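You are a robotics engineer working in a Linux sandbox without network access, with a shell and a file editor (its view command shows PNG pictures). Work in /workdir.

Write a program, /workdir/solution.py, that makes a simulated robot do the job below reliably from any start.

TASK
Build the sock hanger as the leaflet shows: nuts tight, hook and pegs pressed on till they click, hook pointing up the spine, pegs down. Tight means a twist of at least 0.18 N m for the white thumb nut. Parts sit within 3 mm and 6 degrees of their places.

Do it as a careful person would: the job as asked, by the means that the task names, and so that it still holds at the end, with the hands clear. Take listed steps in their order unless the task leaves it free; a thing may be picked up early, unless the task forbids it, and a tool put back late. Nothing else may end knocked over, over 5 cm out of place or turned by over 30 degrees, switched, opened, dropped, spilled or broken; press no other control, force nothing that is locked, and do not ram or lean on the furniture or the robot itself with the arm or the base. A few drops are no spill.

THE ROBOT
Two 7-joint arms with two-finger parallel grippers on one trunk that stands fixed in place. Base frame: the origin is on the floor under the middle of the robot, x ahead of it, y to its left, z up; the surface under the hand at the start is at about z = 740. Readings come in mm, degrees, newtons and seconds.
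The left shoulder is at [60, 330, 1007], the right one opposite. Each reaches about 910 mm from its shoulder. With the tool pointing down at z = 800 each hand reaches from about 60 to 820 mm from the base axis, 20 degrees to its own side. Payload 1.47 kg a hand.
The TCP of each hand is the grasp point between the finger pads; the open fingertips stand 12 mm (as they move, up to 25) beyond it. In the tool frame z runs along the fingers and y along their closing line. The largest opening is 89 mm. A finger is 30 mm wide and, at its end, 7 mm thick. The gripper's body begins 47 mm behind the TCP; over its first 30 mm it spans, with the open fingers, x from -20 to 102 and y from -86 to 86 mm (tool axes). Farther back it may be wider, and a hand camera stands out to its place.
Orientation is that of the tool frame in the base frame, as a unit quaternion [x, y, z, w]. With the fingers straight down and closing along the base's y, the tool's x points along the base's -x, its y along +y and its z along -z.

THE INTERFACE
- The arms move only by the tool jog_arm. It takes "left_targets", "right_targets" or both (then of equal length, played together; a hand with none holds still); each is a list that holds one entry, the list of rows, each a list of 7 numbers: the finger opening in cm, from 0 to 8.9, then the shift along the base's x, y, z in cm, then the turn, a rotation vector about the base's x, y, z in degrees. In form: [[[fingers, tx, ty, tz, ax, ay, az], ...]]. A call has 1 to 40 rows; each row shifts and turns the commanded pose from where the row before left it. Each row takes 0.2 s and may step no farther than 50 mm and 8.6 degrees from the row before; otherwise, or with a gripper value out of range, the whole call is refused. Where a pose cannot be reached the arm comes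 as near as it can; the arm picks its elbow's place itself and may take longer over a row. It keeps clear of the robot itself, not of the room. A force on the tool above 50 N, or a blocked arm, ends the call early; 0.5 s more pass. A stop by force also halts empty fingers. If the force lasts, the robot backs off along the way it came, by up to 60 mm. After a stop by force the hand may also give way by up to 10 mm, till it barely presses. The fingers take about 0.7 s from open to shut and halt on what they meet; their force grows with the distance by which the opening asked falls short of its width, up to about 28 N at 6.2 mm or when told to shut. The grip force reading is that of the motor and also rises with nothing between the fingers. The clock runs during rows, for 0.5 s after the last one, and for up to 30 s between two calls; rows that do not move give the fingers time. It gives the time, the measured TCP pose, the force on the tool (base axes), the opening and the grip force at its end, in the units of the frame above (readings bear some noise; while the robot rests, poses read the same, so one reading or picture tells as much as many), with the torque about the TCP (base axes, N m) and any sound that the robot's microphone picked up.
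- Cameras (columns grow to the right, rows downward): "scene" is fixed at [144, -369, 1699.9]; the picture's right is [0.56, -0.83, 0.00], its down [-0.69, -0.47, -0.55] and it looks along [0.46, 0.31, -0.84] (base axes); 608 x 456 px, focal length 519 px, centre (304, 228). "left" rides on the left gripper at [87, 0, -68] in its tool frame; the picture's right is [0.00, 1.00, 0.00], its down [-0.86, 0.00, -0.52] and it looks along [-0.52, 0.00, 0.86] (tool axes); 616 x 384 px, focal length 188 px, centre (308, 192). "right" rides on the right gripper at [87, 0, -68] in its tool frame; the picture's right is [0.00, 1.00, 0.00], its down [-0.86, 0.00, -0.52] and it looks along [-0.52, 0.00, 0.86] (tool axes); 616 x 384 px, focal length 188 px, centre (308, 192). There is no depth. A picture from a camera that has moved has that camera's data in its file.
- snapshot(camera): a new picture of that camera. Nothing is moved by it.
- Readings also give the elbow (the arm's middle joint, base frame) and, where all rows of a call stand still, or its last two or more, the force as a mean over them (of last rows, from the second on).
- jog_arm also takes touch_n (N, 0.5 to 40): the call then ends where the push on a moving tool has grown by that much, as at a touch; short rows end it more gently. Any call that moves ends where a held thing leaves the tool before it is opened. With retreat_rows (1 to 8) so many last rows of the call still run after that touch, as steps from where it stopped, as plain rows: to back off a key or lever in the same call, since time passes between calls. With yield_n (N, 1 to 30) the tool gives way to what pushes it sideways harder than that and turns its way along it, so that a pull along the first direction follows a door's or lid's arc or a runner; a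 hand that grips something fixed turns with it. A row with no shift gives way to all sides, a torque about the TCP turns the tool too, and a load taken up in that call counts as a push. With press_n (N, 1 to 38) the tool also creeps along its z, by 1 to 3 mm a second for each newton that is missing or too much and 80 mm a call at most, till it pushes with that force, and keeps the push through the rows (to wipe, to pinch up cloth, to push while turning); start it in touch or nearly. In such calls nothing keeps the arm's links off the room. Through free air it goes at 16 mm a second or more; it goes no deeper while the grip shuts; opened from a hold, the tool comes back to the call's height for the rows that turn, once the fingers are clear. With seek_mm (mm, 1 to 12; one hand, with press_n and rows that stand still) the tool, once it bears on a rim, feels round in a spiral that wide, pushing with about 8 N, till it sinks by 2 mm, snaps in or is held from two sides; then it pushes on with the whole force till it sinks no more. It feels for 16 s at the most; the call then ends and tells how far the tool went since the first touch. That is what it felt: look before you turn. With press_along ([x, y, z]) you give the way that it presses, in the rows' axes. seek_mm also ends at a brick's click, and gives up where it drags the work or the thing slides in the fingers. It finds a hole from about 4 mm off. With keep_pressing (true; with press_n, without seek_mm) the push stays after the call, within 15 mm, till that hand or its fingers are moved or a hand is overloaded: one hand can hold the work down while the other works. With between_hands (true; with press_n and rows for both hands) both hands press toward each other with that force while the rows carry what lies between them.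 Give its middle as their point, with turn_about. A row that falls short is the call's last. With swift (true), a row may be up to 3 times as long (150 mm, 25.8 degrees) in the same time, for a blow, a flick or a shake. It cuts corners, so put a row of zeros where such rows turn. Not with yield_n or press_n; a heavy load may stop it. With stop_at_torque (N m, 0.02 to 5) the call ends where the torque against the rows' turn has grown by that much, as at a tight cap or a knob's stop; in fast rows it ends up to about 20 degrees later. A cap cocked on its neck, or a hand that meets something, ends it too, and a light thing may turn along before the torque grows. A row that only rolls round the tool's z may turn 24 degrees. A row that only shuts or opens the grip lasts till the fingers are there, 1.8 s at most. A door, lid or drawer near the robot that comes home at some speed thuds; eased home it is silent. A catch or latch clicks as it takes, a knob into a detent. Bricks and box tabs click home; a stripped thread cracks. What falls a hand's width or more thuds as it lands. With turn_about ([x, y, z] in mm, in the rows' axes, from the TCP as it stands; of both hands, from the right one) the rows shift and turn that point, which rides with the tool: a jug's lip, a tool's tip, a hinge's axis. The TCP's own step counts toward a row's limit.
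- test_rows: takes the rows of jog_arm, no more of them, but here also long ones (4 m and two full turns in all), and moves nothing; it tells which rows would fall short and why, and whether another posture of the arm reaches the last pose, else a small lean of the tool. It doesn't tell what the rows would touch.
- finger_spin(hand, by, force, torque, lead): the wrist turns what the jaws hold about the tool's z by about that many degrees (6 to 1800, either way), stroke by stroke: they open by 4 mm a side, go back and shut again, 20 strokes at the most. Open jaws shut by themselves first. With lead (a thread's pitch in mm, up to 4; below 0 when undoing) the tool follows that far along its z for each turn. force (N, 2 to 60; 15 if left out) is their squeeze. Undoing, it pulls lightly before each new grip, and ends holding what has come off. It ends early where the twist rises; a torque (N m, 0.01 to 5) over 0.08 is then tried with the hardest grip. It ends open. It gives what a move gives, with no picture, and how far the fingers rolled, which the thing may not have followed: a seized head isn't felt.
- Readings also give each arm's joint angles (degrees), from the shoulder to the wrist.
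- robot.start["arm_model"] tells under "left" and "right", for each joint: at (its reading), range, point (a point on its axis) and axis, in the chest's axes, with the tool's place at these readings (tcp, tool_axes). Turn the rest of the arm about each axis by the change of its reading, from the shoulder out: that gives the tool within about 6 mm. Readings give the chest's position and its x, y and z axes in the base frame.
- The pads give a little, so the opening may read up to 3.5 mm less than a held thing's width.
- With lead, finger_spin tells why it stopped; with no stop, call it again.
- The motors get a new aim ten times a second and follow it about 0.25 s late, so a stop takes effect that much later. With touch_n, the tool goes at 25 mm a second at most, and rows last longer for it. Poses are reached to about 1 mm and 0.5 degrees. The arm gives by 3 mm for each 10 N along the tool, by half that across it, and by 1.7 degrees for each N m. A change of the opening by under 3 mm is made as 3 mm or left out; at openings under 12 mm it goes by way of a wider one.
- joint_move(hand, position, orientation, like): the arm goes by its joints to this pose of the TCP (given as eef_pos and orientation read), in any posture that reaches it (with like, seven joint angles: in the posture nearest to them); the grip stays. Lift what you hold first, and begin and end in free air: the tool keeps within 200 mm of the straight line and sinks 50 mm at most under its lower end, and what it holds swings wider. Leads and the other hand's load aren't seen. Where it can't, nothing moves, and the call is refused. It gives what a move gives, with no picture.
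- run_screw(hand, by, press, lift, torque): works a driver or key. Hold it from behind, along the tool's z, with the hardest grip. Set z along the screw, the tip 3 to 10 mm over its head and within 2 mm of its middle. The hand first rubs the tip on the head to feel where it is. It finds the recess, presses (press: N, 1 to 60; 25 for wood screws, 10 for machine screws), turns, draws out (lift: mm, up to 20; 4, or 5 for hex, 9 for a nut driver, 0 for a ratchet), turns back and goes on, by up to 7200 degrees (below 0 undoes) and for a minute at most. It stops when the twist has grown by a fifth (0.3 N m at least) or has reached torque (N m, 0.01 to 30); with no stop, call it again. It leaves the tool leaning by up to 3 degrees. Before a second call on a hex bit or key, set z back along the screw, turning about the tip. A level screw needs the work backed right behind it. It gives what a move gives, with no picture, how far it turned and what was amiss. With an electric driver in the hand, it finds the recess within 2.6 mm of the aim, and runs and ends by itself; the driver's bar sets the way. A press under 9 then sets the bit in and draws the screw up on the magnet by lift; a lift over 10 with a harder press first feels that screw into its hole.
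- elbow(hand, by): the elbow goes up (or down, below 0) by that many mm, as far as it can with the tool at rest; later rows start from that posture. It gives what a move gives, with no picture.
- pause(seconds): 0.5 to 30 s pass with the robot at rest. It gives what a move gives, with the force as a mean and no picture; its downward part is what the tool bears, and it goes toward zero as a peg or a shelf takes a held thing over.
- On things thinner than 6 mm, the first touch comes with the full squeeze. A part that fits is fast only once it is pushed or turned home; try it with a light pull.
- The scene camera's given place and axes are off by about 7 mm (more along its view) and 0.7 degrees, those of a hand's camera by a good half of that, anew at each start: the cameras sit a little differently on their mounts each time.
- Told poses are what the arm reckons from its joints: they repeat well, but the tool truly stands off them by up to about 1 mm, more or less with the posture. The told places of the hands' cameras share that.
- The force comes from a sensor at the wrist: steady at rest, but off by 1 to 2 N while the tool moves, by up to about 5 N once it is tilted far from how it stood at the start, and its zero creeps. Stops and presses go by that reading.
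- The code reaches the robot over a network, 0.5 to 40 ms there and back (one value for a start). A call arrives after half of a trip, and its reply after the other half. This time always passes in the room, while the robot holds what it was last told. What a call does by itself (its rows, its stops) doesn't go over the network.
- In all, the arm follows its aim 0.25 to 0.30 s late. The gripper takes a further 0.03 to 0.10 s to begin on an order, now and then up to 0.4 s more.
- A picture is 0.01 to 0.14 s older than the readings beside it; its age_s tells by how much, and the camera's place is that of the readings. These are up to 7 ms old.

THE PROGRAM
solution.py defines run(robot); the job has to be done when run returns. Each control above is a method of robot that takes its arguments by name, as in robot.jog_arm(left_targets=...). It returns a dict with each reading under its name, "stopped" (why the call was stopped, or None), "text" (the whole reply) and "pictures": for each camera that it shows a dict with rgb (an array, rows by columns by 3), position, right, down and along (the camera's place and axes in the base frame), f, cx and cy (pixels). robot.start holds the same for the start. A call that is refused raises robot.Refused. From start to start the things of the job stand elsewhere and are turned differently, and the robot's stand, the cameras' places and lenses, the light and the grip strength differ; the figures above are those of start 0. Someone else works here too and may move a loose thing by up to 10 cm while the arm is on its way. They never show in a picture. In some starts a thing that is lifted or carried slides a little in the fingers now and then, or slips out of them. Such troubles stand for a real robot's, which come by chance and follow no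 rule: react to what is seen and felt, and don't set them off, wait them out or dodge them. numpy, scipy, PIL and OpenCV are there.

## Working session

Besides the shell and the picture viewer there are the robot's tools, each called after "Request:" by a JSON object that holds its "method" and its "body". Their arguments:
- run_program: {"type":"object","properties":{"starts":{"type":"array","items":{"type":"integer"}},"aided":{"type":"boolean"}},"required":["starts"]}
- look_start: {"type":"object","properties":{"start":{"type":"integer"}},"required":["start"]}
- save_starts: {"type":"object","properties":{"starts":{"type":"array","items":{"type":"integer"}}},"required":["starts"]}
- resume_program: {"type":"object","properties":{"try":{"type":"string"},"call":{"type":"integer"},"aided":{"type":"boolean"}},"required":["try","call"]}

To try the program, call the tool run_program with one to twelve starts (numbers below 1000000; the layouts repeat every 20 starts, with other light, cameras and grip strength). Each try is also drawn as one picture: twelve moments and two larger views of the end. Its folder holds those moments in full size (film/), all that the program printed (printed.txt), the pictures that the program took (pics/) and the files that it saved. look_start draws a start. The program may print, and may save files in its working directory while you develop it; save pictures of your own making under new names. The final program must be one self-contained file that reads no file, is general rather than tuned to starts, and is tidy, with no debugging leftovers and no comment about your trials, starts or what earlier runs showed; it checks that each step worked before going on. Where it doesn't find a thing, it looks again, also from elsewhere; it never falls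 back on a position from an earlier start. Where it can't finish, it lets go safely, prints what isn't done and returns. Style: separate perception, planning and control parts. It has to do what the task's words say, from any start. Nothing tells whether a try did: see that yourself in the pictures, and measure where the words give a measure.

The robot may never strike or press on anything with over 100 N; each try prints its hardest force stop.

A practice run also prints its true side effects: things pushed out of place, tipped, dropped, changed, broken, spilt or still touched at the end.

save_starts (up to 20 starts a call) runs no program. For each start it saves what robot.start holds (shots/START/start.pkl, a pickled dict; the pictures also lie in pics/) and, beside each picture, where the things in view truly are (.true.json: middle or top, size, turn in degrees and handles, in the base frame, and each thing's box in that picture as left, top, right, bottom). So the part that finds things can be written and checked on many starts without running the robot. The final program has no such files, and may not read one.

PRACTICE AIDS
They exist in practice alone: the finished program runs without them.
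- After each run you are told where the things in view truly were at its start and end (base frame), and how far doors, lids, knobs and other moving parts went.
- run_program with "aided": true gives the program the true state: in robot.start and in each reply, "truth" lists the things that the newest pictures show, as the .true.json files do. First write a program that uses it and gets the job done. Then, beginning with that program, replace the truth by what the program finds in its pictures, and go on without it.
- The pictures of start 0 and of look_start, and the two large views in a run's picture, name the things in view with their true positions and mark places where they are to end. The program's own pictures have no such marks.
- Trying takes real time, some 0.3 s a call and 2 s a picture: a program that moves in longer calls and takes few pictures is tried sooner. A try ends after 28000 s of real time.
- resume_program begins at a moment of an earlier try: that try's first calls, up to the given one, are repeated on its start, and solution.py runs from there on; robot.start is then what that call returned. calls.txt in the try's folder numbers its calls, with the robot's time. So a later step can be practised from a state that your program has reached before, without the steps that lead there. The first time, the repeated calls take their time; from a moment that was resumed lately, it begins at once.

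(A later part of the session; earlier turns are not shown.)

```bash
cd /workdir; cat src/00_head.py src/10_robot.py src/50_control.py
```

```text
"""Builds the sock hanger of the leaflet: spine, two bars, two nuts, hook, ten pegs.

Lengths are in mm, angles in degrees, poses are 4x4 matrices in the base frame.
The file runs from geometry and part models over perception, planning and control to the job itself.
"""
from collections import namedtuple
from contextlib import contextmanager, suppress
from copy import copy
from dataclasses import dataclass, replace
from functools import cache, partial
from itertools import product

import cv2
import numpy as np
from scipy.optimize import least_squares
from scipy.spatial import ConvexHull, cKDTree
from scipy.spatial.transform import Rotation


class Setback(Exception):
    """A step didn't go as planned; the job looks again and tries anew."""


class Refusal(Setback):
    """The robot refused a call, and nothing has moved."""


# ======================================================================================================
# Geometry
# ======================================================================================================

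UP = np.array([0.0, 0.0, 1.0])


def pose_of(position, rotation=np.eye(3)):
    pose = np.eye(4)
    pose[:3, :3], pose[:3, 3] = rotation, position
    return pose


def shifted(x=0.0, y=0.0, z=0.0):
    return pose_of((x, y, z))


def turned(axis, angle):
    return pose_of((0, 0, 0), Rotation.from_euler(axis, angle, degrees=True).as_matrix())


def level(x, y, z, yaw):
    return shifted(x, y, z) @ turned('z', yaw)


def twisted(twist):
    return pose_of(twist[:3], Rotation.from_rotvec(twist[3:]).as_matrix())


def nudged(pose, step):
    """The pose shifted and turned about its own origin, both in base axes."""
    return pose_of(pose[:3, 3] + step[:3], Rotation.from_rotvec(step[3:]).as_matrix() @ pose[:3, :3])


def inverse(pose):
    return pose_of(-pose[:3, :3].T @ pose[:3, 3], pose[:3, :3].T)


def apply(pose, points):
    return np.asarray(points, float) @ pose[:3, :3].T + pose[:3, 3]


def unit(vector):
    return vector / max(np.linalg.norm(vector), 1e-9)


def angle_between(a, b):
    return float(np.degrees(np.arccos(np.clip(unit(a) @ unit(b), -1, 1))))


def bearing(vector):
    return float(np.degrees(np.arctan2(vector[1], vector[0])))


def direction(angle):
    return np.array([np.cos(np.radians(angle)), np.sin(np.radians(angle)), 0.0])


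def wrapped(angle):
    return (angle + 180) % 360 - 180


def yaw_of(pose):
    return wrapped(bearing(pose[:3, 1]) - 90)


def tilt_of(pose):
    return angle_between(pose[:3, 2], UP)


def gap(a, b):
    """The distance of two points as seen from above."""
    return float(np.hypot(a[0] - b[0], a[1] - b[1]))


# ======================================================================================================
# The robot's build
# ======================================================================================================

SIDE = {'left': 1, 'right': -1}
SHOULDER = {name: np.array([60.0, 330.0 * side, 1007.0]) for name, side in SIDE.items()}
UPPER_ARM, FOREARM, FOREARM_KINK, FOREARM_BULGE = 297.6, 351.2, 12.7, 112.0
WRIST_BEHIND, WRIST_ASIDE = 247.0, 76.0
CAMERA = pose_of((87, 0, -68), np.array([(0, 1, 0), (-0.856, 0, -0.517), (-0.517, 0, 0.856)]).T)
FINGER_HALF_WIDTH, FINGER_THICKNESS = 15.0, 7.0
FINGER_BOXES = 8                # so many of the gripper's boxes make up the fingers
TABLE_Z = 740.0


def fingertip(opening):
    """How far the fingertips stand beyond the TCP; they swing on an arc."""
    return float(np.sqrt(54.7 ** 2 - (opening / 2 - 9) ** 2) - 29.4)


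def gripper_boxes(opening):
    """Rows of (low corner, high corner) in the tool frame: fingers, knuckles, body, camera."""
    half, tip = opening / 2, fingertip(opening)
    boxes = []
    for y0, y1, z0, z1 in ((0, FINGER_THICKNESS, -40, 0), (0, 13, -50, -18), (0, 24, -60, -42), (0, 40, -75, -54)):
        for side in (-1, 1):
            ys = sorted((side * (half + y0), side * (half + y1)))
            boxes.append(((-FINGER_HALF_WIDTH, ys[0], tip + z0), (FINGER_HALF_WIDTH, ys[1], tip + z1)))
    boxes += [((-20, -65, -80), (20, 65, -47)), ((-45, -65, -300), (45, 65, -80)), ((20, -30, -105), (104, 30, -47))]
    return np.array(boxes, float)


def corners_of(box):
    return np.array(list(product(*box.T)))


@cache
def gripper_skin(opening):
    """Points on the edges of the gripper's boxes, closest on the fingertips, in the tool frame."""
    points = []
    for low, high in gripper_boxes(opening):
        spacing = 4 if high[2] == fingertip(opening) else 14
        for axis in range(3):
            ticks = list(zip(low, high))
            ticks[axis] = np.linspace(low[axis], high[axis], 2 + int((high[axis] - low[axis]) / spacing))
            points += product(*ticks)
    return np.unique(points, axis=0)


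class Stance(namedtuple('Stance', 'position facing pitch')):
    """A tool pose whose closing line is level.

    The camera stands out in the direction `facing`; `pitch` swings the fingers from straight down toward it.
    """

    @property
    def pose(self):
        return shifted(*self.position) @ turned('z', self.facing) @ turned('x', 180) @ turned('y', self.pitch)

    @classmethod
    def placing(cls, tool_point, at, facing, pitch=0.0):
        """The stance in which a point of the tool frame comes to lie at `at`."""
        return cls(np.asarray(at, float) - apply(cls((0, 0, 0), facing, pitch).pose, tool_point), facing, pitch)

    @classmethod
    def near(cls, pose):
        facing = bearing(pose[:3, 1]) + 90
        return cls(pose[:3, 3].copy(), facing, bearing((-pose[2, 2], pose[:3, 2] @ direction(facing))))

    def moved(self, step):
        return self._replace(position=self.position + np.asarray(step, float))

    def raised(self, height):
        return self.moved(UP * height)


def heading(hand, position):
    return bearing(position - SHOULDER[hand])


def wrist_roll(hand, stance):
    """About how far the last joint is from the middle of its range, counterclockwise from above."""
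    return wrapped(stance.facing - heading(hand, stance.position))


Posture = namedtuple('Posture', 'wrist spare twist bend roll')


def posture(hand, stance):
    """The arm with its elbow up: where the wrist is, the reach to spare, and the wrist's three angles."""
    pose = stance.pose
    back, root = -pose[:3, 2], apply(pose, (0, 0, -WRIST_BEHIND))
    forearm = SHOULDER[hand] - root
    for _ in range(3):
        aside = unit(forearm - (forearm @ back) * back)
        wrist = root + WRIST_ASIDE * aside
        line = SHOULDER[hand] - wrist
        span = np.linalg.norm(line)
        cosine = (FOREARM ** 2 + span ** 2 - UPPER_ARM ** 2) / (2 * FOREARM * span)
        slope = np.arcsin(line[2] / span) + np.arccos(np.clip(cosine, -1, 1)) + np.radians(FOREARM_KINK)
        forearm = direction(bearing(line)) * np.cos(slope) + UP * np.sin(slope)
    twist = angle_between(np.cross(forearm, back), direction(bearing(line) - 90))
    return Posture(wrist, UPPER_ARM + FOREARM - span, twist, angle_between(forearm, back),
                   -bearing(-aside @ pose[:3, :2] * (1, -1)))


def strain(hand, stance):
    """Zero where the arm takes the stance with ease, one at the limit of its joints or near the other arm."""
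    arm = posture(hand, stance)
    return max(0, (30 - arm.spare) / 22, (arm.twist - 60) / 25, (35 - arm.bend) / 23, (abs(arm.roll) - 110) / 40,
               (240 - gap(arm.wrist, SHOULDER[hand])) / 80, (-150 - stance.position[1] * SIDE[hand]) / 50)


def tool_pose(model, angles):
    """Where the robot's own model of an arm has the tool at these joint angles, from the chest."""
    pose = np.eye(4)
    for point, axis, change in zip(np.array(model['point']), np.array(model['axis']), np.subtract(angles, model['at'])):
        pose = pose @ nudged(shifted(*point), np.r_[0, 0, 0, axis * np.radians(change)]) @ shifted(*-point)
    return pose @ pose_of(model['tcp'], np.transpose(model['tool_axes']))


def joints_for(hand, model, stance, swivel):
    """The joint angles for the stance, with the third one, which swings the elbow sideways, at `swivel`."""
    goal = shifted(z=-SHOULDER[hand][2]) @ stance.pose

    def miss(others):
        error = inverse(goal) @ tool_pose(model, np.insert(others, 2, swivel))
        return np.r_[error[:3, 3], 200 * Rotation.from_matrix(error[:3, :3]).as_rotvec()]

    guess = (-SIDE[hand] * heading(hand, stance.position), 25, 105, 0, 50, SIDE[hand] * posture(hand, stance).roll)
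    return np.insert(least_squares(miss, guess).x, 2, swivel)


def easy_joints(hand, model, stance):
    """The joint angles for the stance with the elbow up and, unless the upper arm leans back, a little inward."""
    _, lean, *_, roll = joints_for(hand, model, stance, 0)
    taken_along = -np.clip(lean, -40, 40) / 200 * roll      # a rolling tool takes the elbow along by so much
    return joints_for(hand, model, stance, np.interp(lean, (-30, -15, -7), (-6, -12, -25)) + taken_along)


# ======================================================================================================
# Control
# ======================================================================================================

HARDEST_PRESS, FRAME_WEIGHT = 45.0, 1.2         # N
NUT_TORQUE, NUT_LEAD = 0.25, 1.25


class Link:
    """The robot, its latest readings, and how many clicks it has heard."""

    def __init__(self, robot):
        self.robot, self.readings, self.clicks = robot, dict(robot.start), 0

    def call(self, control, **arguments):
        """Runs a control and returns why it was stopped, or None."""
        try:
            reply = getattr(self.robot, control)(**arguments)
        except self.robot.Refused as refusal:
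            raise Refusal(f'the robot refused a call ({refusal})') from refusal
        self.readings.update(reply)
        self.clicks += any(sound in str(reply.get('heard')) for sound in ('snap', 'click'))
        return reply['stopped']


class Hand:
    """One arm with its gripper and camera. Each move starts from the measured pose, so errors don't add up."""

    def __init__(self, link, name):
        self.link, self.name = link, name
        self.model = link.readings['arm_model'][name]
        self.opening = min(self.width, 89.0)
        self.mount = np.zeros(6)        # how the camera sits off its told place
        self.hold = None

    def read(self, quantity):
        return self.link.readings[f'{self.name}_{quantity}']

    @property
    def pose(self):
        return pose_of(self.read('eef_pos'), Rotation.from_quat(self.read('orientation')).as_matrix())

    @property
    def stance(self):
        return Stance.near(self.pose)

    @property
    def width(self):
        return self.read('gripper_width')

    @property
    def push(self):
        return self.read('ft_force')[2]

    @property
    def load(self):
        """The part between the fingers, in the base frame."""
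        return self.hold.held.at(self.pose @ self.hold.held.pose) if self.hold else None

    @property
    def has_its_load(self):
        return self.hold is not None and self.hold.grip.width - 4 < self.width < self.hold.width + 3

    @property
    def bodies(self):
        return [apply(self.pose, corners_of(box)) for box in gripper_boxes(self.width)]

    def picture(self):
        self.link.call('snapshot', camera=self.name)
        return Picture(self.link.readings['pictures'][self.name], self.mount, self.bodies[:FINGER_BOXES])

    def row(self, shift=(0, 0, 0), turn=(0, 0, 0)):
        return [float(value) for value in (self.opening / 10, *np.divide(shift, 10), *turn)]

    def jog(self, rows, **options):
        """Plays the rows and returns why they were stopped, or None."""
        for first in range(0, len(rows), 40):
            if stopped := self.link.call('jog_arm', **{f'{self.name}_targets': [rows[first:first + 40]]}, **options):
                return stopped
        return None

    def rows_through(self, stances, step=45.0):
        """Straight rows through the stances, rolling the way round that the last joint allows."""
        rows, pose = [], self.pose
        roll_by_pitch = wrapped(posture(self.name, self.stance).roll - wrist_roll(self.name, self.stance))
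        roll = SIDE[self.name] * self.read('joint angles')[6] - roll_by_pitch
        for goal in stances:
            if goal is not stances[-1] and np.abs(goal.pose - pose)[:3].max(0) @ (50, 50, 50, 1) < 3:
                continue
            rows += [self.row()] * bool(rows)       # a halt, so that the corner isn't cut
            start = Stance.near(pose)
            swing = heading(self.name, goal.position) - heading(self.name, start.position)
            turn = wrapped(goal.facing - start.facing)
            turn = min((turn - 360, turn, turn + 360), key=lambda angle: abs(roll + angle - swing))
            roll += turn - swing
            shift, lean = goal.position - start.position, goal.pitch - start.pitch
            count = int(np.ceil(max(np.linalg.norm(shift) / step, np.hypot(turn, lean) / 8, 1)))
            for share in np.arange(1, count + 1) / count:
                ahead = Stance(start.position + share * shift, start.facing + share * turn,
                               start.pitch + share * lean).pose
                spin = Rotation.from_matrix(ahead[:3, :3] @ pose[:3, :3].T).as_rotvec(degrees=True)
                rows.append(self.row(ahead[:3, 3] - pose[:3, 3], spin * min(1, 8.5 / (np.linalg.norm(spin) + 1e-9))))
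                pose = ahead
        return rows

    def is_at(self, stance, within, askew=2.0):
        error = inverse(stance.pose) @ self.pose
        return (np.linalg.norm(error[:3, 3]) <= within
                and np.degrees(Rotation.from_matrix(error[:3, :3]).magnitude()) <= askew)

    def move(self, *stances, within=3.0):
        """Goes through free air, and makes up for what it misses of the last stance."""
        for way in (stances, stances[-1:], stances[-1:]):
            if stopped := self.jog(self.rows_through(way) + [self.row()]):
                raise Setback(f'the {self.name} hand was {stopped}')
            if self.is_at(stances[-1], within):
                return
        if not self.is_at(stances[-1], within + 4, askew=4):
            raise Setback(f'the {self.name} hand falls short')

    def rise(self, height):
        self.move(self.stance.raised(height))

    def drift(self):
        """How far the joints are from their easy angles, and how far the tool would stray on their way there."""
        now, easy = self.read('joint angles'), easy_joints(self.name, self.model, self.stance)
        way = np.array([tool_pose(self.model, angles)[:3, 3] for angles in np.linspace(now, easy, 7)])
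        return np.abs(easy - now)[2:].max(), np.linalg.norm(way - way[0], axis=1).max()

    def lift_elbow(self):
        self.link.call('elbow', hand=self.name, by=300)

    def swing_to(self, stance):
        """Goes by the joints into the arm's easy posture."""
        if stopped := self.link.call('joint_move', hand=self.name, position=stance.position.tolist(),
                                     orientation=Rotation.from_matrix(stance.pose[:3, :3]).as_quat().tolist(),
                                     like=easy_joints(self.name, self.model, stance).tolist()):
            raise Setback(f'the {self.name} arm was {stopped}')

    def set_fingers(self, opening):
        self.opening = opening
        self.jog([self.row()])

    def feel_toward(self, goal, force=2.5, step=1.5):
        """Goes slowly until the tool touches something; returns how far above the goal it ends."""
        self.jog(self.rows_through([goal], step), touch_n=force)
        return self.pose[2, 3] - goal.position[2]

    def reach_down(self, stance):
        """Brings the open fingers down round something, from just above it."""
        self.move(stance.raised(22), within=1.5)
        if self.feel_toward(stance, force=4, step=4) > 3:
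            raise Setback('the fingers met something on their way down')

    def grasp(self, hold, lift):
        """Takes a part from just above it and lifts it that high."""
        self.opening = hold.opening
        self.reach_down(hold.stance)
        offset = apply(inverse(self.pose), hold.stance.position) * (1, 0, 1)
        self.hold = hold._replace(held=hold.held.at(shifted(*offset) @ hold.held.pose))
        self.set_fingers(0)
        if not self.has_its_load:
            self.let_go()
            raise Setback('the fingers did not close on the part')
        self.rise(lift)

    def let_go(self):
        hold, self.hold = self.hold, None
        self.set_fingers(hold.opening)

    def set_down(self, stance, height=24):
        """Lowers the held part gently, from that high above the stance, until it bears."""
        self.move(stance.raised(height))
        self.feel_toward(stance.raised(-3))

    def put_down_here(self):
        """Lowers whatever it holds onto what lies below, and lets go."""
        if self.has_its_load:
            self.feel_toward(self.stance.raised(TABLE_Z - self.load.hull[:, 2].min()), step=4)
            self.let_go()
            self.rise(HEADROOM)

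    def straighten(self, pose):
        """Frees the held bar, which hangs askew on its stud, with a push; then turns it square and sets it down."""
        self.feel_toward(self.stance.raised(-12), force=10)
        self.set_down(Stance.near(pose @ inverse(self.hold.held.pose)), height=9)

    def slip_on(self, goal, fit):
        """Lowers the held part over its pin, feeling round for the hole if need be; tells whether it is on."""
        self.move(goal.raised(fit.entry + 3), within=1.5)
        unloaded = self.push
        self.feel_toward(goal.raised(fit.rest - 3))
        if self.pose[2, 3] > goal.position[2] + fit.rest + 3:
            self.jog([self.row()] * 5, press_n=5, seek_mm=4)
        return self.pose[2, 3] < goal.position[2] + fit.rest + 3 or self.has_caught(unloaded)

    def has_caught(self, unloaded):
        """Whether a light pull brings the hanger along, as it does with a nut that has slid down in the fingers."""
        stance = self.stance
        self.jog([self.row(UP * 9)] + [self.row()] * 5)
        if unloaded - self.push < FRAME_WEIGHT / 2:
            return False
        self.feel_toward(stance.raised(-2))
        return True

    def click_home(self, stance):
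        """Presses down harder and harder until it clicks; tells whether it did."""
        self.move(stance.raised(4), within=1.5)
        way = -UP - 0.35 * direction(heading(self.name, stance.position))      # a pressing arm gives way outward
        clicks, zero, depth, stopped = self.link.clicks, self.push, 0.0, None
        while self.link.clicks == clicks and not stopped and self.push - zero < HARDEST_PRESS - 1.5 and depth < 50:
            step = min(6.0, (HARDEST_PRESS - self.push + zero) / 1.6)
            stopped = self.jog([self.row(way * step / 2)] * 2 + [self.row()])
            depth += step
        if not stopped:
            self.jog([self.row(-way * depth / 3)] * 3)
        self.move(stance.raised(20))
        return self.link.clicks > clicks

    def hold_down(self, stance):
        """Pins the work to the board until the hand's next move."""
        self.move(stance.raised(6))
        self.jog([self.row()] * 5, press_n=10, press_along=[0, 0, -1], keep_pressing=True)
        if abs(self.pose[2, 3] - stance.position[2]) > 5:
            raise Setback('the finger missed the bar that it is to hold')

    def screw_down(self):
        """Spins the nut between the fingers; tells whether it came tight."""
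        for _ in range(4):
            stopped = self.link.call('finger_spin', hand=self.name, by=1080, force=15, torque=NUT_TORQUE, lead=NUT_LEAD)
            self.opening = self.width
            if stopped:
                return 'torque asked' in stopped
        return False

    def wrench(self, angle, pivot):
        """Grips what is between the fingers, turns it about an upright line through the pivot, and lets go."""
        opening = self.opening
        self.set_fingers(0)
        self.jog([self.row(turn=UP * angle / 3)] * 3 + [self.row()] * 2, turn_about=(pivot - self.pose[:3, 3]).tolist())
        self.set_fingers(opening)
```

```bash
cd /workdir; cat src/20_parts.py; cat dbg_tail.py; diff -r src src_032
```

```text
# ======================================================================================================
# The kit: every part is a union of convex solids, in its own frame with z = 0 where it lies flat
# ======================================================================================================

BOARD_THICKNESS = 10.0
STUD_Y = {'short': 26.0, 'long': -62.0}
HOOK_PIN_Y = 68.0
PIN_X = {'short': (48.0, 104.0), 'long': (36.0, 85.0, 134.0)}
PIN_Y = -15.0
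BAR_HALF_LENGTH = {'short': 114.0, 'long': 144.0}
HUB_HEIGHT, BEAM_HEIGHT = 14.0, 11.8

Solid = namedtuple('Solid', 'corners is_hole', defaults=[False])


def arc(x, y, radius, start=0.0, end=360.0, count=16):
    angles = np.radians(np.linspace(start, end, count, endpoint=end - start < 360))
    return np.c_[x + radius * np.cos(angles), y + radius * np.sin(angles)]


def rounded(x0, x1, y0, y1, r, count=5):
    return np.vstack([arc(x1 - r, y1 - r, r, 0, 90, count), arc(x0 + r, y1 - r, r, 90, 180, count),
                      arc(x0 + r, y0 + r, r, 180, 270, count), arc(x1 - r, y0 + r, r, 270, 360, count)])


def prism(outline, z0, z1):
    return Solid(np.vstack([np.c_[outline, np.full(len(outline), z)] for z in (z0, z1)]))


def block(x0, x1, y0, y1, z0, z1):
    return prism([(x0, y0), (x1, y0), (x1, y1), (x0, y1)], z0, z1)


def lathe(x, y, profile, count=16):
    """A round solid from (radius, z) pairs."""
    grown = 1 + 3.3 / count ** 2
    return Solid(np.vstack([np.c_[arc(x, y, r * grown, count=count), np.full(count, z)] for r, z in profile]))


def bore(x, y, radius, z0, z1):
    """The dark mouths of a hole."""
    return [lathe(x, y, [(radius, low), (radius, high)])._replace(is_hole=True)
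            for low, high in ((z0 - 0.02, z0 + 0.5), (z1 - 0.5, z1 + 0.02))]


def tube(path, z, radius):
    steps = np.diff(path, axis=0)
    steps /= np.linalg.norm(steps, axis=1)[:, None]
    ways = np.vstack([steps[:1], steps[:-1] + steps[1:], steps[-1:]])
    ways /= np.linalg.norm(ways, axis=1)[:, None]
    out, high = arc(0, 0, radius, count=12).T
    rings = [np.c_[p[0] - out * way[1], p[1] + out * way[0], z + high] for p, way in zip(path, ways)]
    return [Solid(np.vstack(rings[i:i + 2])) for i in range(len(steps))]


def spine_solids():
    solids = [prism(rounded(-11, 11, -78, 78, 6), 0, 4), lathe(0, HOOK_PIN_Y, [(2.7, 2), (2.7, 15.7), (1.9, 16.7)], 12)]
    for y in STUD_Y.values():
        solids += [block(-11, 11, y + side * 9.3, y + side * 12.6, 2, 7.3) for side in (-1, 1)]
        solids.append(lathe(0, y, [(4, 2), (4, 25.4), (2.4, 27)]))
    return solids


def bar_solids(kind):
    solids = [block(-22, 22, -9, 9, 5, HUB_HEIGHT), *bore(0, 0, 4.3, 5, HUB_HEIGHT)]
    section = rounded(-6, 6, 0, BEAM_HEIGHT, 1.5, 2)
    tab = np.vstack([[(-6, -4), (6, -4)], arc(-1, -16, 5, 180, 270, 4), arc(1, -16, 5, 270, 360, 4)])
    for side in (-1, 1):
        solids.append(block(side * 11.5, side * 22, -9, 9, 0, 6))
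        solids.append(Solid(np.vstack([np.c_[np.full(len(section), side * x), section]
                                       for x in (20, BAR_HALF_LENGTH[kind])])))
        for x in side * np.array(PIN_X[kind]):
            solids += [prism(tab + (x, 0), 0, 2.3), lathe(x, PIN_Y, [(2.35, 2), (2.35, 11.2)], 12)]
    return solids


def peg_solids():
    solids = [lathe(0, 0, [(6.3, 2.4), (6.3, 11.2)]), *bore(0, 0, 2.4, 2.4, 11.2),
              block(-2.3, 2.3, -26.4, -5, 4.5, 9.2)]
    handle = np.array([(6.4, -11.8), (9.7, -11.8), (6.1, -37.6), (3.35, -30.8)])
    jaw = np.array([(3.35, -30.8), (6.1, -37.6), (5.9, -47.4), (3.3, -58), (-0.1, -58), (-0.1, -36.4)])
    return solids + [prism(outline * (side, 1), 0, 11) for outline in (handle, jaw) for side in (-1, 1)]


def hook_solids():
    path = np.vstack([[(0, 15)], arc(0, 47.7, 23, -89.5, 204.5, 13)])
    return [lathe(0, 0, [(9.05, 5.8), (9.05, 16)], 20), *bore(0, 0, 3.05, 5.8, 16),
            block(-4.55, 4.55, 7, 15.9, 6.5, 12.7), *tube(path, 4.8, 4.66)]


def nut_solids():
    return [lathe(0, 0, [(8.5, 0), (8.5, 4.3)], 20), lathe(0, 0, [(13.9, 4), (13.7, 15.6), (12.1, 18)], 24),
            bore(0, 0, 4.2, 0, 18)[0]]


class Shape:
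    """A part's model: what hides what, where its edges show, and points on it for tests of clearance."""

    def __init__(self, colour, solids, weight_at):
        self.colour, self.weight_at = colour, np.array(weight_at, float)
        self.bodies = [solid.corners for solid in solids if not solid.is_hole]
        planes, self.first_plane, shade, samples = [], [], [], []
        for solid in solids:
            hull = ConvexHull(solid.corners)
            faces = hull.equations[np.unique(hull.equations.round(3), axis=0, return_index=True)[1]]
            self.first_plane.append(len(planes))
            planes += list(faces)
            shade += [0.0 if solid.is_hole else 1.0] * len(faces)
            samples += self._edge_samples(hull)
        self.planes, self.shade = np.array(planes, np.float32), np.array(shade)
        self.owner = np.searchsorted(self.first_plane, np.arange(len(planes)), 'right') - 1
        self.points, self.tangent, self.normal_a, self.normal_b, self.length = map(np.array, zip(*samples))
        self.sharp = (self.normal_a * self.normal_b).sum(1) < 0.75
        self.cloud = self.points[np.unique((self.points / 3).round(), axis=0, return_index=True)[1]]
        corners = np.vstack(self.bodies)
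        hull = ConvexHull(corners - self.weight_at)
        self.hull, self.sides = corners[hull.vertices], hull.equations
        self.middle = (corners.min(0) + corners.max(0)) / 2
        self.radius = np.linalg.norm(self.hull - self.middle, axis=1).max()

    @staticmethod
    def _edge_samples(hull, spacing=1.5):
        samples, normals = [], hull.equations[:, :3]
        for face, (corners, neighbours) in enumerate(zip(hull.simplices, hull.neighbors)):
            for opposite, other in enumerate(neighbours):
                if other > face and normals[face] @ normals[other] < 0.9995:
                    a, b = hull.points[np.delete(corners, opposite)]
                    length = np.linalg.norm(b - a)
                    count = max(1, round(length / spacing))
                    samples += [(a + (b - a) * (i + 0.5) / count, (b - a) / length, normals[face], normals[other],
                                 length / count) for i in range(count)]
        return samples

    def settled(self, pose):
        """The attitude that the part takes when let go on the ground: it tips onto the side under its weight."""
        down = -pose[2, :3]
        for _ in range(12):
            down = self.sides[np.argmin(self.sides[:, :3] @ down / self.sides[:, 3]), :3]
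        return pose_of((0, 0, 0), Rotation.align_vectors([-UP], [pose[:3, :3] @ down])[0].as_matrix() @ pose[:3, :3])

    def cast(self, eye, rays):
        """For each ray the distance to the first hit and the plane that it hits."""
        slope = rays.astype(np.float32) @ self.planes[:, :3].T
        slope[slope == 0] = 1e-9
        depth = -(self.planes[:, :3] @ eye.astype(np.float32) + self.planes[:, 3]) / slope
        enters = np.where(slope < 0, depth, -np.inf)
        near = np.maximum.reduceat(enters, self.first_plane, axis=1)
        far = np.minimum.reduceat(np.where(slope > 0, depth, np.inf), self.first_plane, axis=1)
        near[(near > far) | (near < 0)] = np.inf
        return near.min(1), np.where(self.owner == near.argmin(1)[:, None], enters, -np.inf).argmax(1)

    def edges(self, eye, up):
        """The edge samples that show: index, way to the darker or outer side, whether outline, seen length."""
        ray = self.points - eye
        distance = np.linalg.norm(ray, axis=1)
        ray /= distance[:, None]
        front_a, front_b = (ray * self.normal_a).sum(1) < 0, (ray * self.normal_b).sum(1) < 0
        side = np.cross(ray, self.tangent)
        size = np.linalg.norm(side, axis=1)
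        index = np.flatnonzero(((front_a != front_b) | (front_a & self.sharp)) & (size > 0.3))
        ray, distance, size, side = ray[index], distance[index], size[index], side[index] / size[index, None]
        aside = side * (0.25 / distance)[:, None]
        depth, plane = self.cast(eye, np.vstack([ray + aside, ray - aside]))
        tone = self.shade[plane] * (0.4 + 0.6 * np.clip(self.planes[plane, :3] @ up, 0, 1))
        tone = np.where(np.isfinite(depth), tone, -1).reshape(2, -1)
        behind = depth.reshape(2, -1).min(0) - distance
        shows = (behind > -2.6) & (behind < 3) & (np.abs(tone[0] - tone[1]) > 0.3)
        side *= np.sign(tone[1] - tone[0])[:, None]
        return index[shows], side[shows], tone.min(0)[shows] < 0, (self.length[index] * size)[shows]


SHAPES = {
    'spine': Shape('white', spine_solids(), (0, -3, 4)),
    'hook': Shape('white', hook_solids(), (2, 36, 6)),
    'nut': Shape('white', nut_solids(), (0, 0, 10)),
    'long': Shape('teal', bar_solids('long'), (0, -1, 6)),
    'short': Shape('teal', bar_solids('short'), (0, -1, 6)),
    'peg': Shape('pink', peg_solids(), (0, -29, 6)),
}
COLOURS = ('pink', 'teal', 'white')

Seat = namedtuple('Seat', 'name kind parent place')

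LEAFLET = [Seat('spine', 'spine', None, np.eye(4)),
           *(Seat(f'{bar} bar', bar, 'spine', shifted(y=y)) for bar, y in STUD_Y.items()),
           *(Seat(f'nut of the {bar} bar', 'nut', 'spine', shifted(y=y, z=HUB_HEIGHT)) for bar, y in STUD_Y.items()),
           Seat('hook', 'hook', 'spine', shifted(y=HOOK_PIN_Y)),
           *(Seat(f'peg {number} of the {bar} bar', 'peg', f'{bar} bar', shifted(x, PIN_Y)) for bar in PIN_X
             for number, x in enumerate(sorted(side * x for x in PIN_X[bar] for side in (-1, 1)), 1))]

# How high over its seat a part is when it bears on the top of its pin, and when it has slid on as far as it goes.
Fit = namedtuple('Fit', 'entry rest')
FITS = {'short': Fit(22, 0), 'long': Fit(22, 0), 'nut': Fit(13, 7.2), 'hook': Fit(11, 2), 'peg': Fit(9.5, 1.5)}
# Where the fingertips press a part on, and how far they are open: the hook's pin comes up between them.
PRESSES = {'hook': ((0, 0, 18), 9.0), 'peg': ((0, -9, 12.5), 0.0)}


@dataclass(eq=False)
class Part:
    kind: str
    pose: np.ndarray
    blur: float = np.inf        # mm per pixel of the sharpest picture that it was fitted to
    examined: bool = False      # whether a close look has told which way up and round it lies

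    @property
    def shape(self):
        return SHAPES[self.kind]

    @property
    def middle(self):
        return apply(self.pose, self.shape.middle)

    @property
    def cloud(self):
        return apply(self.pose, self.shape.cloud)

    @property
    def hull(self):
        return apply(self.pose, self.shape.hull)

    @property
    def bodies(self):
        return [apply(self.pose, body) for body in self.shape.bodies]

    def at(self, pose):
        return replace(self, pose=pose)


# ---- development wrapper
import pickle, functools, traceback, time as _time
_NAME={'white hanger spine':'spine','long teal bar':'long','short teal bar':'short','pink hanger peg':'peg','white hanger hook':'hook','white thumb nut':'nut'}
_CENTRE=dict(spine=(0,0,13.5),long=(0,-6,7),short=(0,-6,7),peg=(0,-25.7,6),hook=(0,33,8),nut=(0,0,9))
_G=dict(depth=0,n=0,shots=[],truth=[],b=None,f=None)
def _log(*a):
    t=_G['b'].link.readings['t'] if _G['b'] else 0
    _G['f'].write(f"{t:7.1f} {'  '*_G['depth']}"+' '.join(str(x) for x in a)+'\n'); _G['f'].flush()
def _r(v,n=1): return '['+','.join(f'{x:.{n}f}' for x in np.ravel(v))+']'
def _err(kind,pose):
    T=[t for t in _G['truth'] if _NAME.get(t['name'])==kind]
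    if not T: return ''
    c=apply(pose,_CENTRE[kind]); t=min(T,key=lambda t:gap(t['centre'],c))
    return f" err{_r(np.r_[c-t['centre'],0 if kind=='nut' else wrapped(yaw_of(pose)-t['yaw'])])}tt{t.get('tilt')}"
def _s(x):
    if isinstance(x,Part): return f"<{x.kind} {_r(x.middle,0)} y{yaw_of(x.pose):.0f} t{tilt_of(x.pose):.0f}>"
    if isinstance(x,Hold): return f"<hold {x.hand} g{[g is x.grip for g in GRIPS[x.held.kind]].index(True)} {_s(x.stance)} c{x.cost:.1f} {'fits' if x.fits else 'relay'}>"
    if isinstance(x,Stance): return f"{_r(x.position)}f{x.facing:.0f}p{x.pitch:.0f}"
    if isinstance(x,(Seat,Hand)): return x.name
    if isinstance(x,(Picture,Scene,Builder)) or callable(x): return ''
    if isinstance(x,np.ndarray): return _r(np.r_[x[:3,3],yaw_of(x)]) if x.shape==(4,4) else _r(x,2)
    if isinstance(x,(tuple,list)): return '('+' '.join(_s(y) for y in x)+')'
    if isinstance(x,float): return f'{x:.2f}'
    if isinstance(x,dict): return '{'+' '.join(f'{k}:{_s(v)}' for k,v in x.items())+'}'
    return str(x)
def _trace(owner,name,enter=True,extra=None):
    f=owner[name] if isinstance(owner,dict) else getattr(owner,name)
    @functools.wraps(f)
    def g(*a,**k):
        if enter: _log('>',name,_s(a))
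        _G['depth']+=1
        try: r=f(*a,**k)
        except Setback as e:
            _G['depth']-=1; _log('!',name,e); raise
        _G['depth']-=1
        _log('<' if enter else '=',name,'' if enter else _s(a),'->',_s(r),extra(r,*a) if extra else '')
        return r
    if isinstance(owner,dict): owner[name]=g
    else: setattr(owner,name,staticmethod(g) if isinstance(vars(owner)[name],staticmethod) else g)
def _swing_truth():
    T={_NAME.get(t['name']):t for t in _G['truth']}
    return str([round(wrapped(T[k]['yaw']-T['spine']['yaw']),1) for k in ('short','long') if k in T and 'spine' in T]+[t['yaw']-T['spine']['yaw'] for t in _G['truth'] if 'nut' in t['name'] and 'spine' in T])
_call=Link.call
def _logged(self,control,**k):
    _G['n']+=1
    before=self.clicks; st=_call(self,control,**k); R=self.readings
    h=k.get('hand') or k.get('camera') or ('left' if 'left_targets' in k else 'right')
    if control=='snapshot':
        b=_G['b']; hand=b.hands[h]; _G['truth']=R.get('truth') or []
        sc=b.scene
        _G['shots'].append(dict(call=_G['n'],t=R['t'],hand=h,shot={a:v for a,v in R['pictures'][h].items() if a!='rgb'},tool=hand.pose,opening=hand.width,mount=hand.mount.copy(),truth=_G['truth'],
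            held=(hand.hold.held.kind,hand.hold.held.pose.copy()) if hand.hold else None,site=b.site,play=dict(sc.play) if sc else None,
            bench=dict(vars(sc.bench)) if sc else None,loose=[(q.kind,q.pose.copy(),q.blur,q.examined) for q in sc.loose] if sc else None,built={a:(q.kind,q.pose.copy()) for a,q in sc.built.items()} if sc else None))
        _log(f"#{_G['n']} picture {len(_G['shots'])-1} {h}")
    else:
        rows=k.get(h+'_targets',[[]])[0]
        _log(f"#{_G['n']} {control} {h} {len(rows)}",{a:v for a,v in k.items() if 'targets' not in a and a not in ('hand','position','orientation','like')} or '',_r(R[h+'_eef_pos']),'F',_r(R[h+'_ft_force']),'w',R[h+'_gripper_width'],'q',_r(R[h+'_joint angles'],0),'CLICK' if self.clicks>before else '',(st or '')[:110],R.get('heard') or '',R.get('fingers rolled') if control=='finger_spin' else '')
    R.pop('heard',None)
    return st
Link.call=_logged
for _n in 'prepare search_for probe_board calibrate_camera take lay_down line_up put_in tighten press_on build recover aim_at square_up'.split(): _trace(Builder,_n)
for _n in 'grasp slip_on click_home set_down hold_down swing_to wrench'.split(): _trace(Hand,_n)
_trace(Hand,'screw_down'); _trace(Hand,'feel_toward',False)
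_trace(Builder,'examine',True,lambda r,b,q,p: _s(q)+_err(q.kind,q.pose)+f' agr{agreement([q],[p]):.2f}')
_trace(Scene,'swing_of',False,lambda r,sc,k,p: _swing_truth()); _trace(Scene,'locate_seat',False); _trace(Scene,'misfit',False)
_trace(Scene,'find_attitude',False,lambda r,sc,q,P: f'merit{merit(q,P):.2f}')
_trace(globals(),'refit_held',False,lambda r,held,tool,p: '' if r is None else f"d{_r(r.pose[:3,3]-held.pose[:3,3])} tilt{tilt_of(tool@r.pose):.1f} agr{agreement([r.at(tool@r.pose)],[p]):.2f}"+_err(r.kind,tool@r.pose))
for _n in 'calibrate next_part choose_site resting_place'.split(): _trace(globals(),_n,False)
_update=Scene.update
def _upd(self,picture,held=None):
    old=list(self.loose); sp=self.built['spine'].pose.copy() if self.built else None
    _update(self,picture,held)
    new=[q for q in self.loose if q not in old]; gone=[q for q in old if q not in self.loose]
    txt=''.join(' +'+_s(q)+_err(q.kind,q.pose) for q in new)+''.join(' -'+_s(q) for q in gone)
    if sp is not None:
        q=self.built['spine'].pose
        if np.abs(q-sp).max()>1e-6: txt+=f" frame{_r(np.r_[(q-sp)[:2,3],wrapped(yaw_of(q)-yaw_of(sp))])}"+_err('spine',q)+' play'+_r(list(self.play.values()))
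    if txt: _log('scene',txt)
Scene.update=_upd
def run(robot):
    _G['f']=open('trace.txt','w'); b=_G['b']=Builder(robot)
    try: b.run()
    except Exception:
        _log(traceback.format_exc()); print(traceback.format_exc()[-700:])
    finally:
        pickle.dump(_G['shots'],open('shots.pkl','wb'))
        print('t',b.link.readings['t'],'cpu',round(_time.process_time()))
diff -r src/20_parts.py src_032/20_parts.py
188c188,189
<            *(Seat(f'nut of the {bar} bar', 'nut', 'spine', shifted(y=y, z=HUB_HEIGHT)) for bar, y in STUD_Y.items()),
---
>            *(Seat(f'nut of the {bar} bar', 'nut', 'spine', shifted(y=STUD_Y[bar], z=HUB_HEIGHT))
>              for bar in ('long', 'short')),
diff -r src/60_job.py src_032/60_job.py
51,53d50
<         if SIDE[hand.name] * (goal.position[1] - hand.pose[1, 3]) > 440:    # in one go, the elbow would drift to a wall
<             self.steer(hand, CLEARING[hand.name])
<             self.ease(hand)
```

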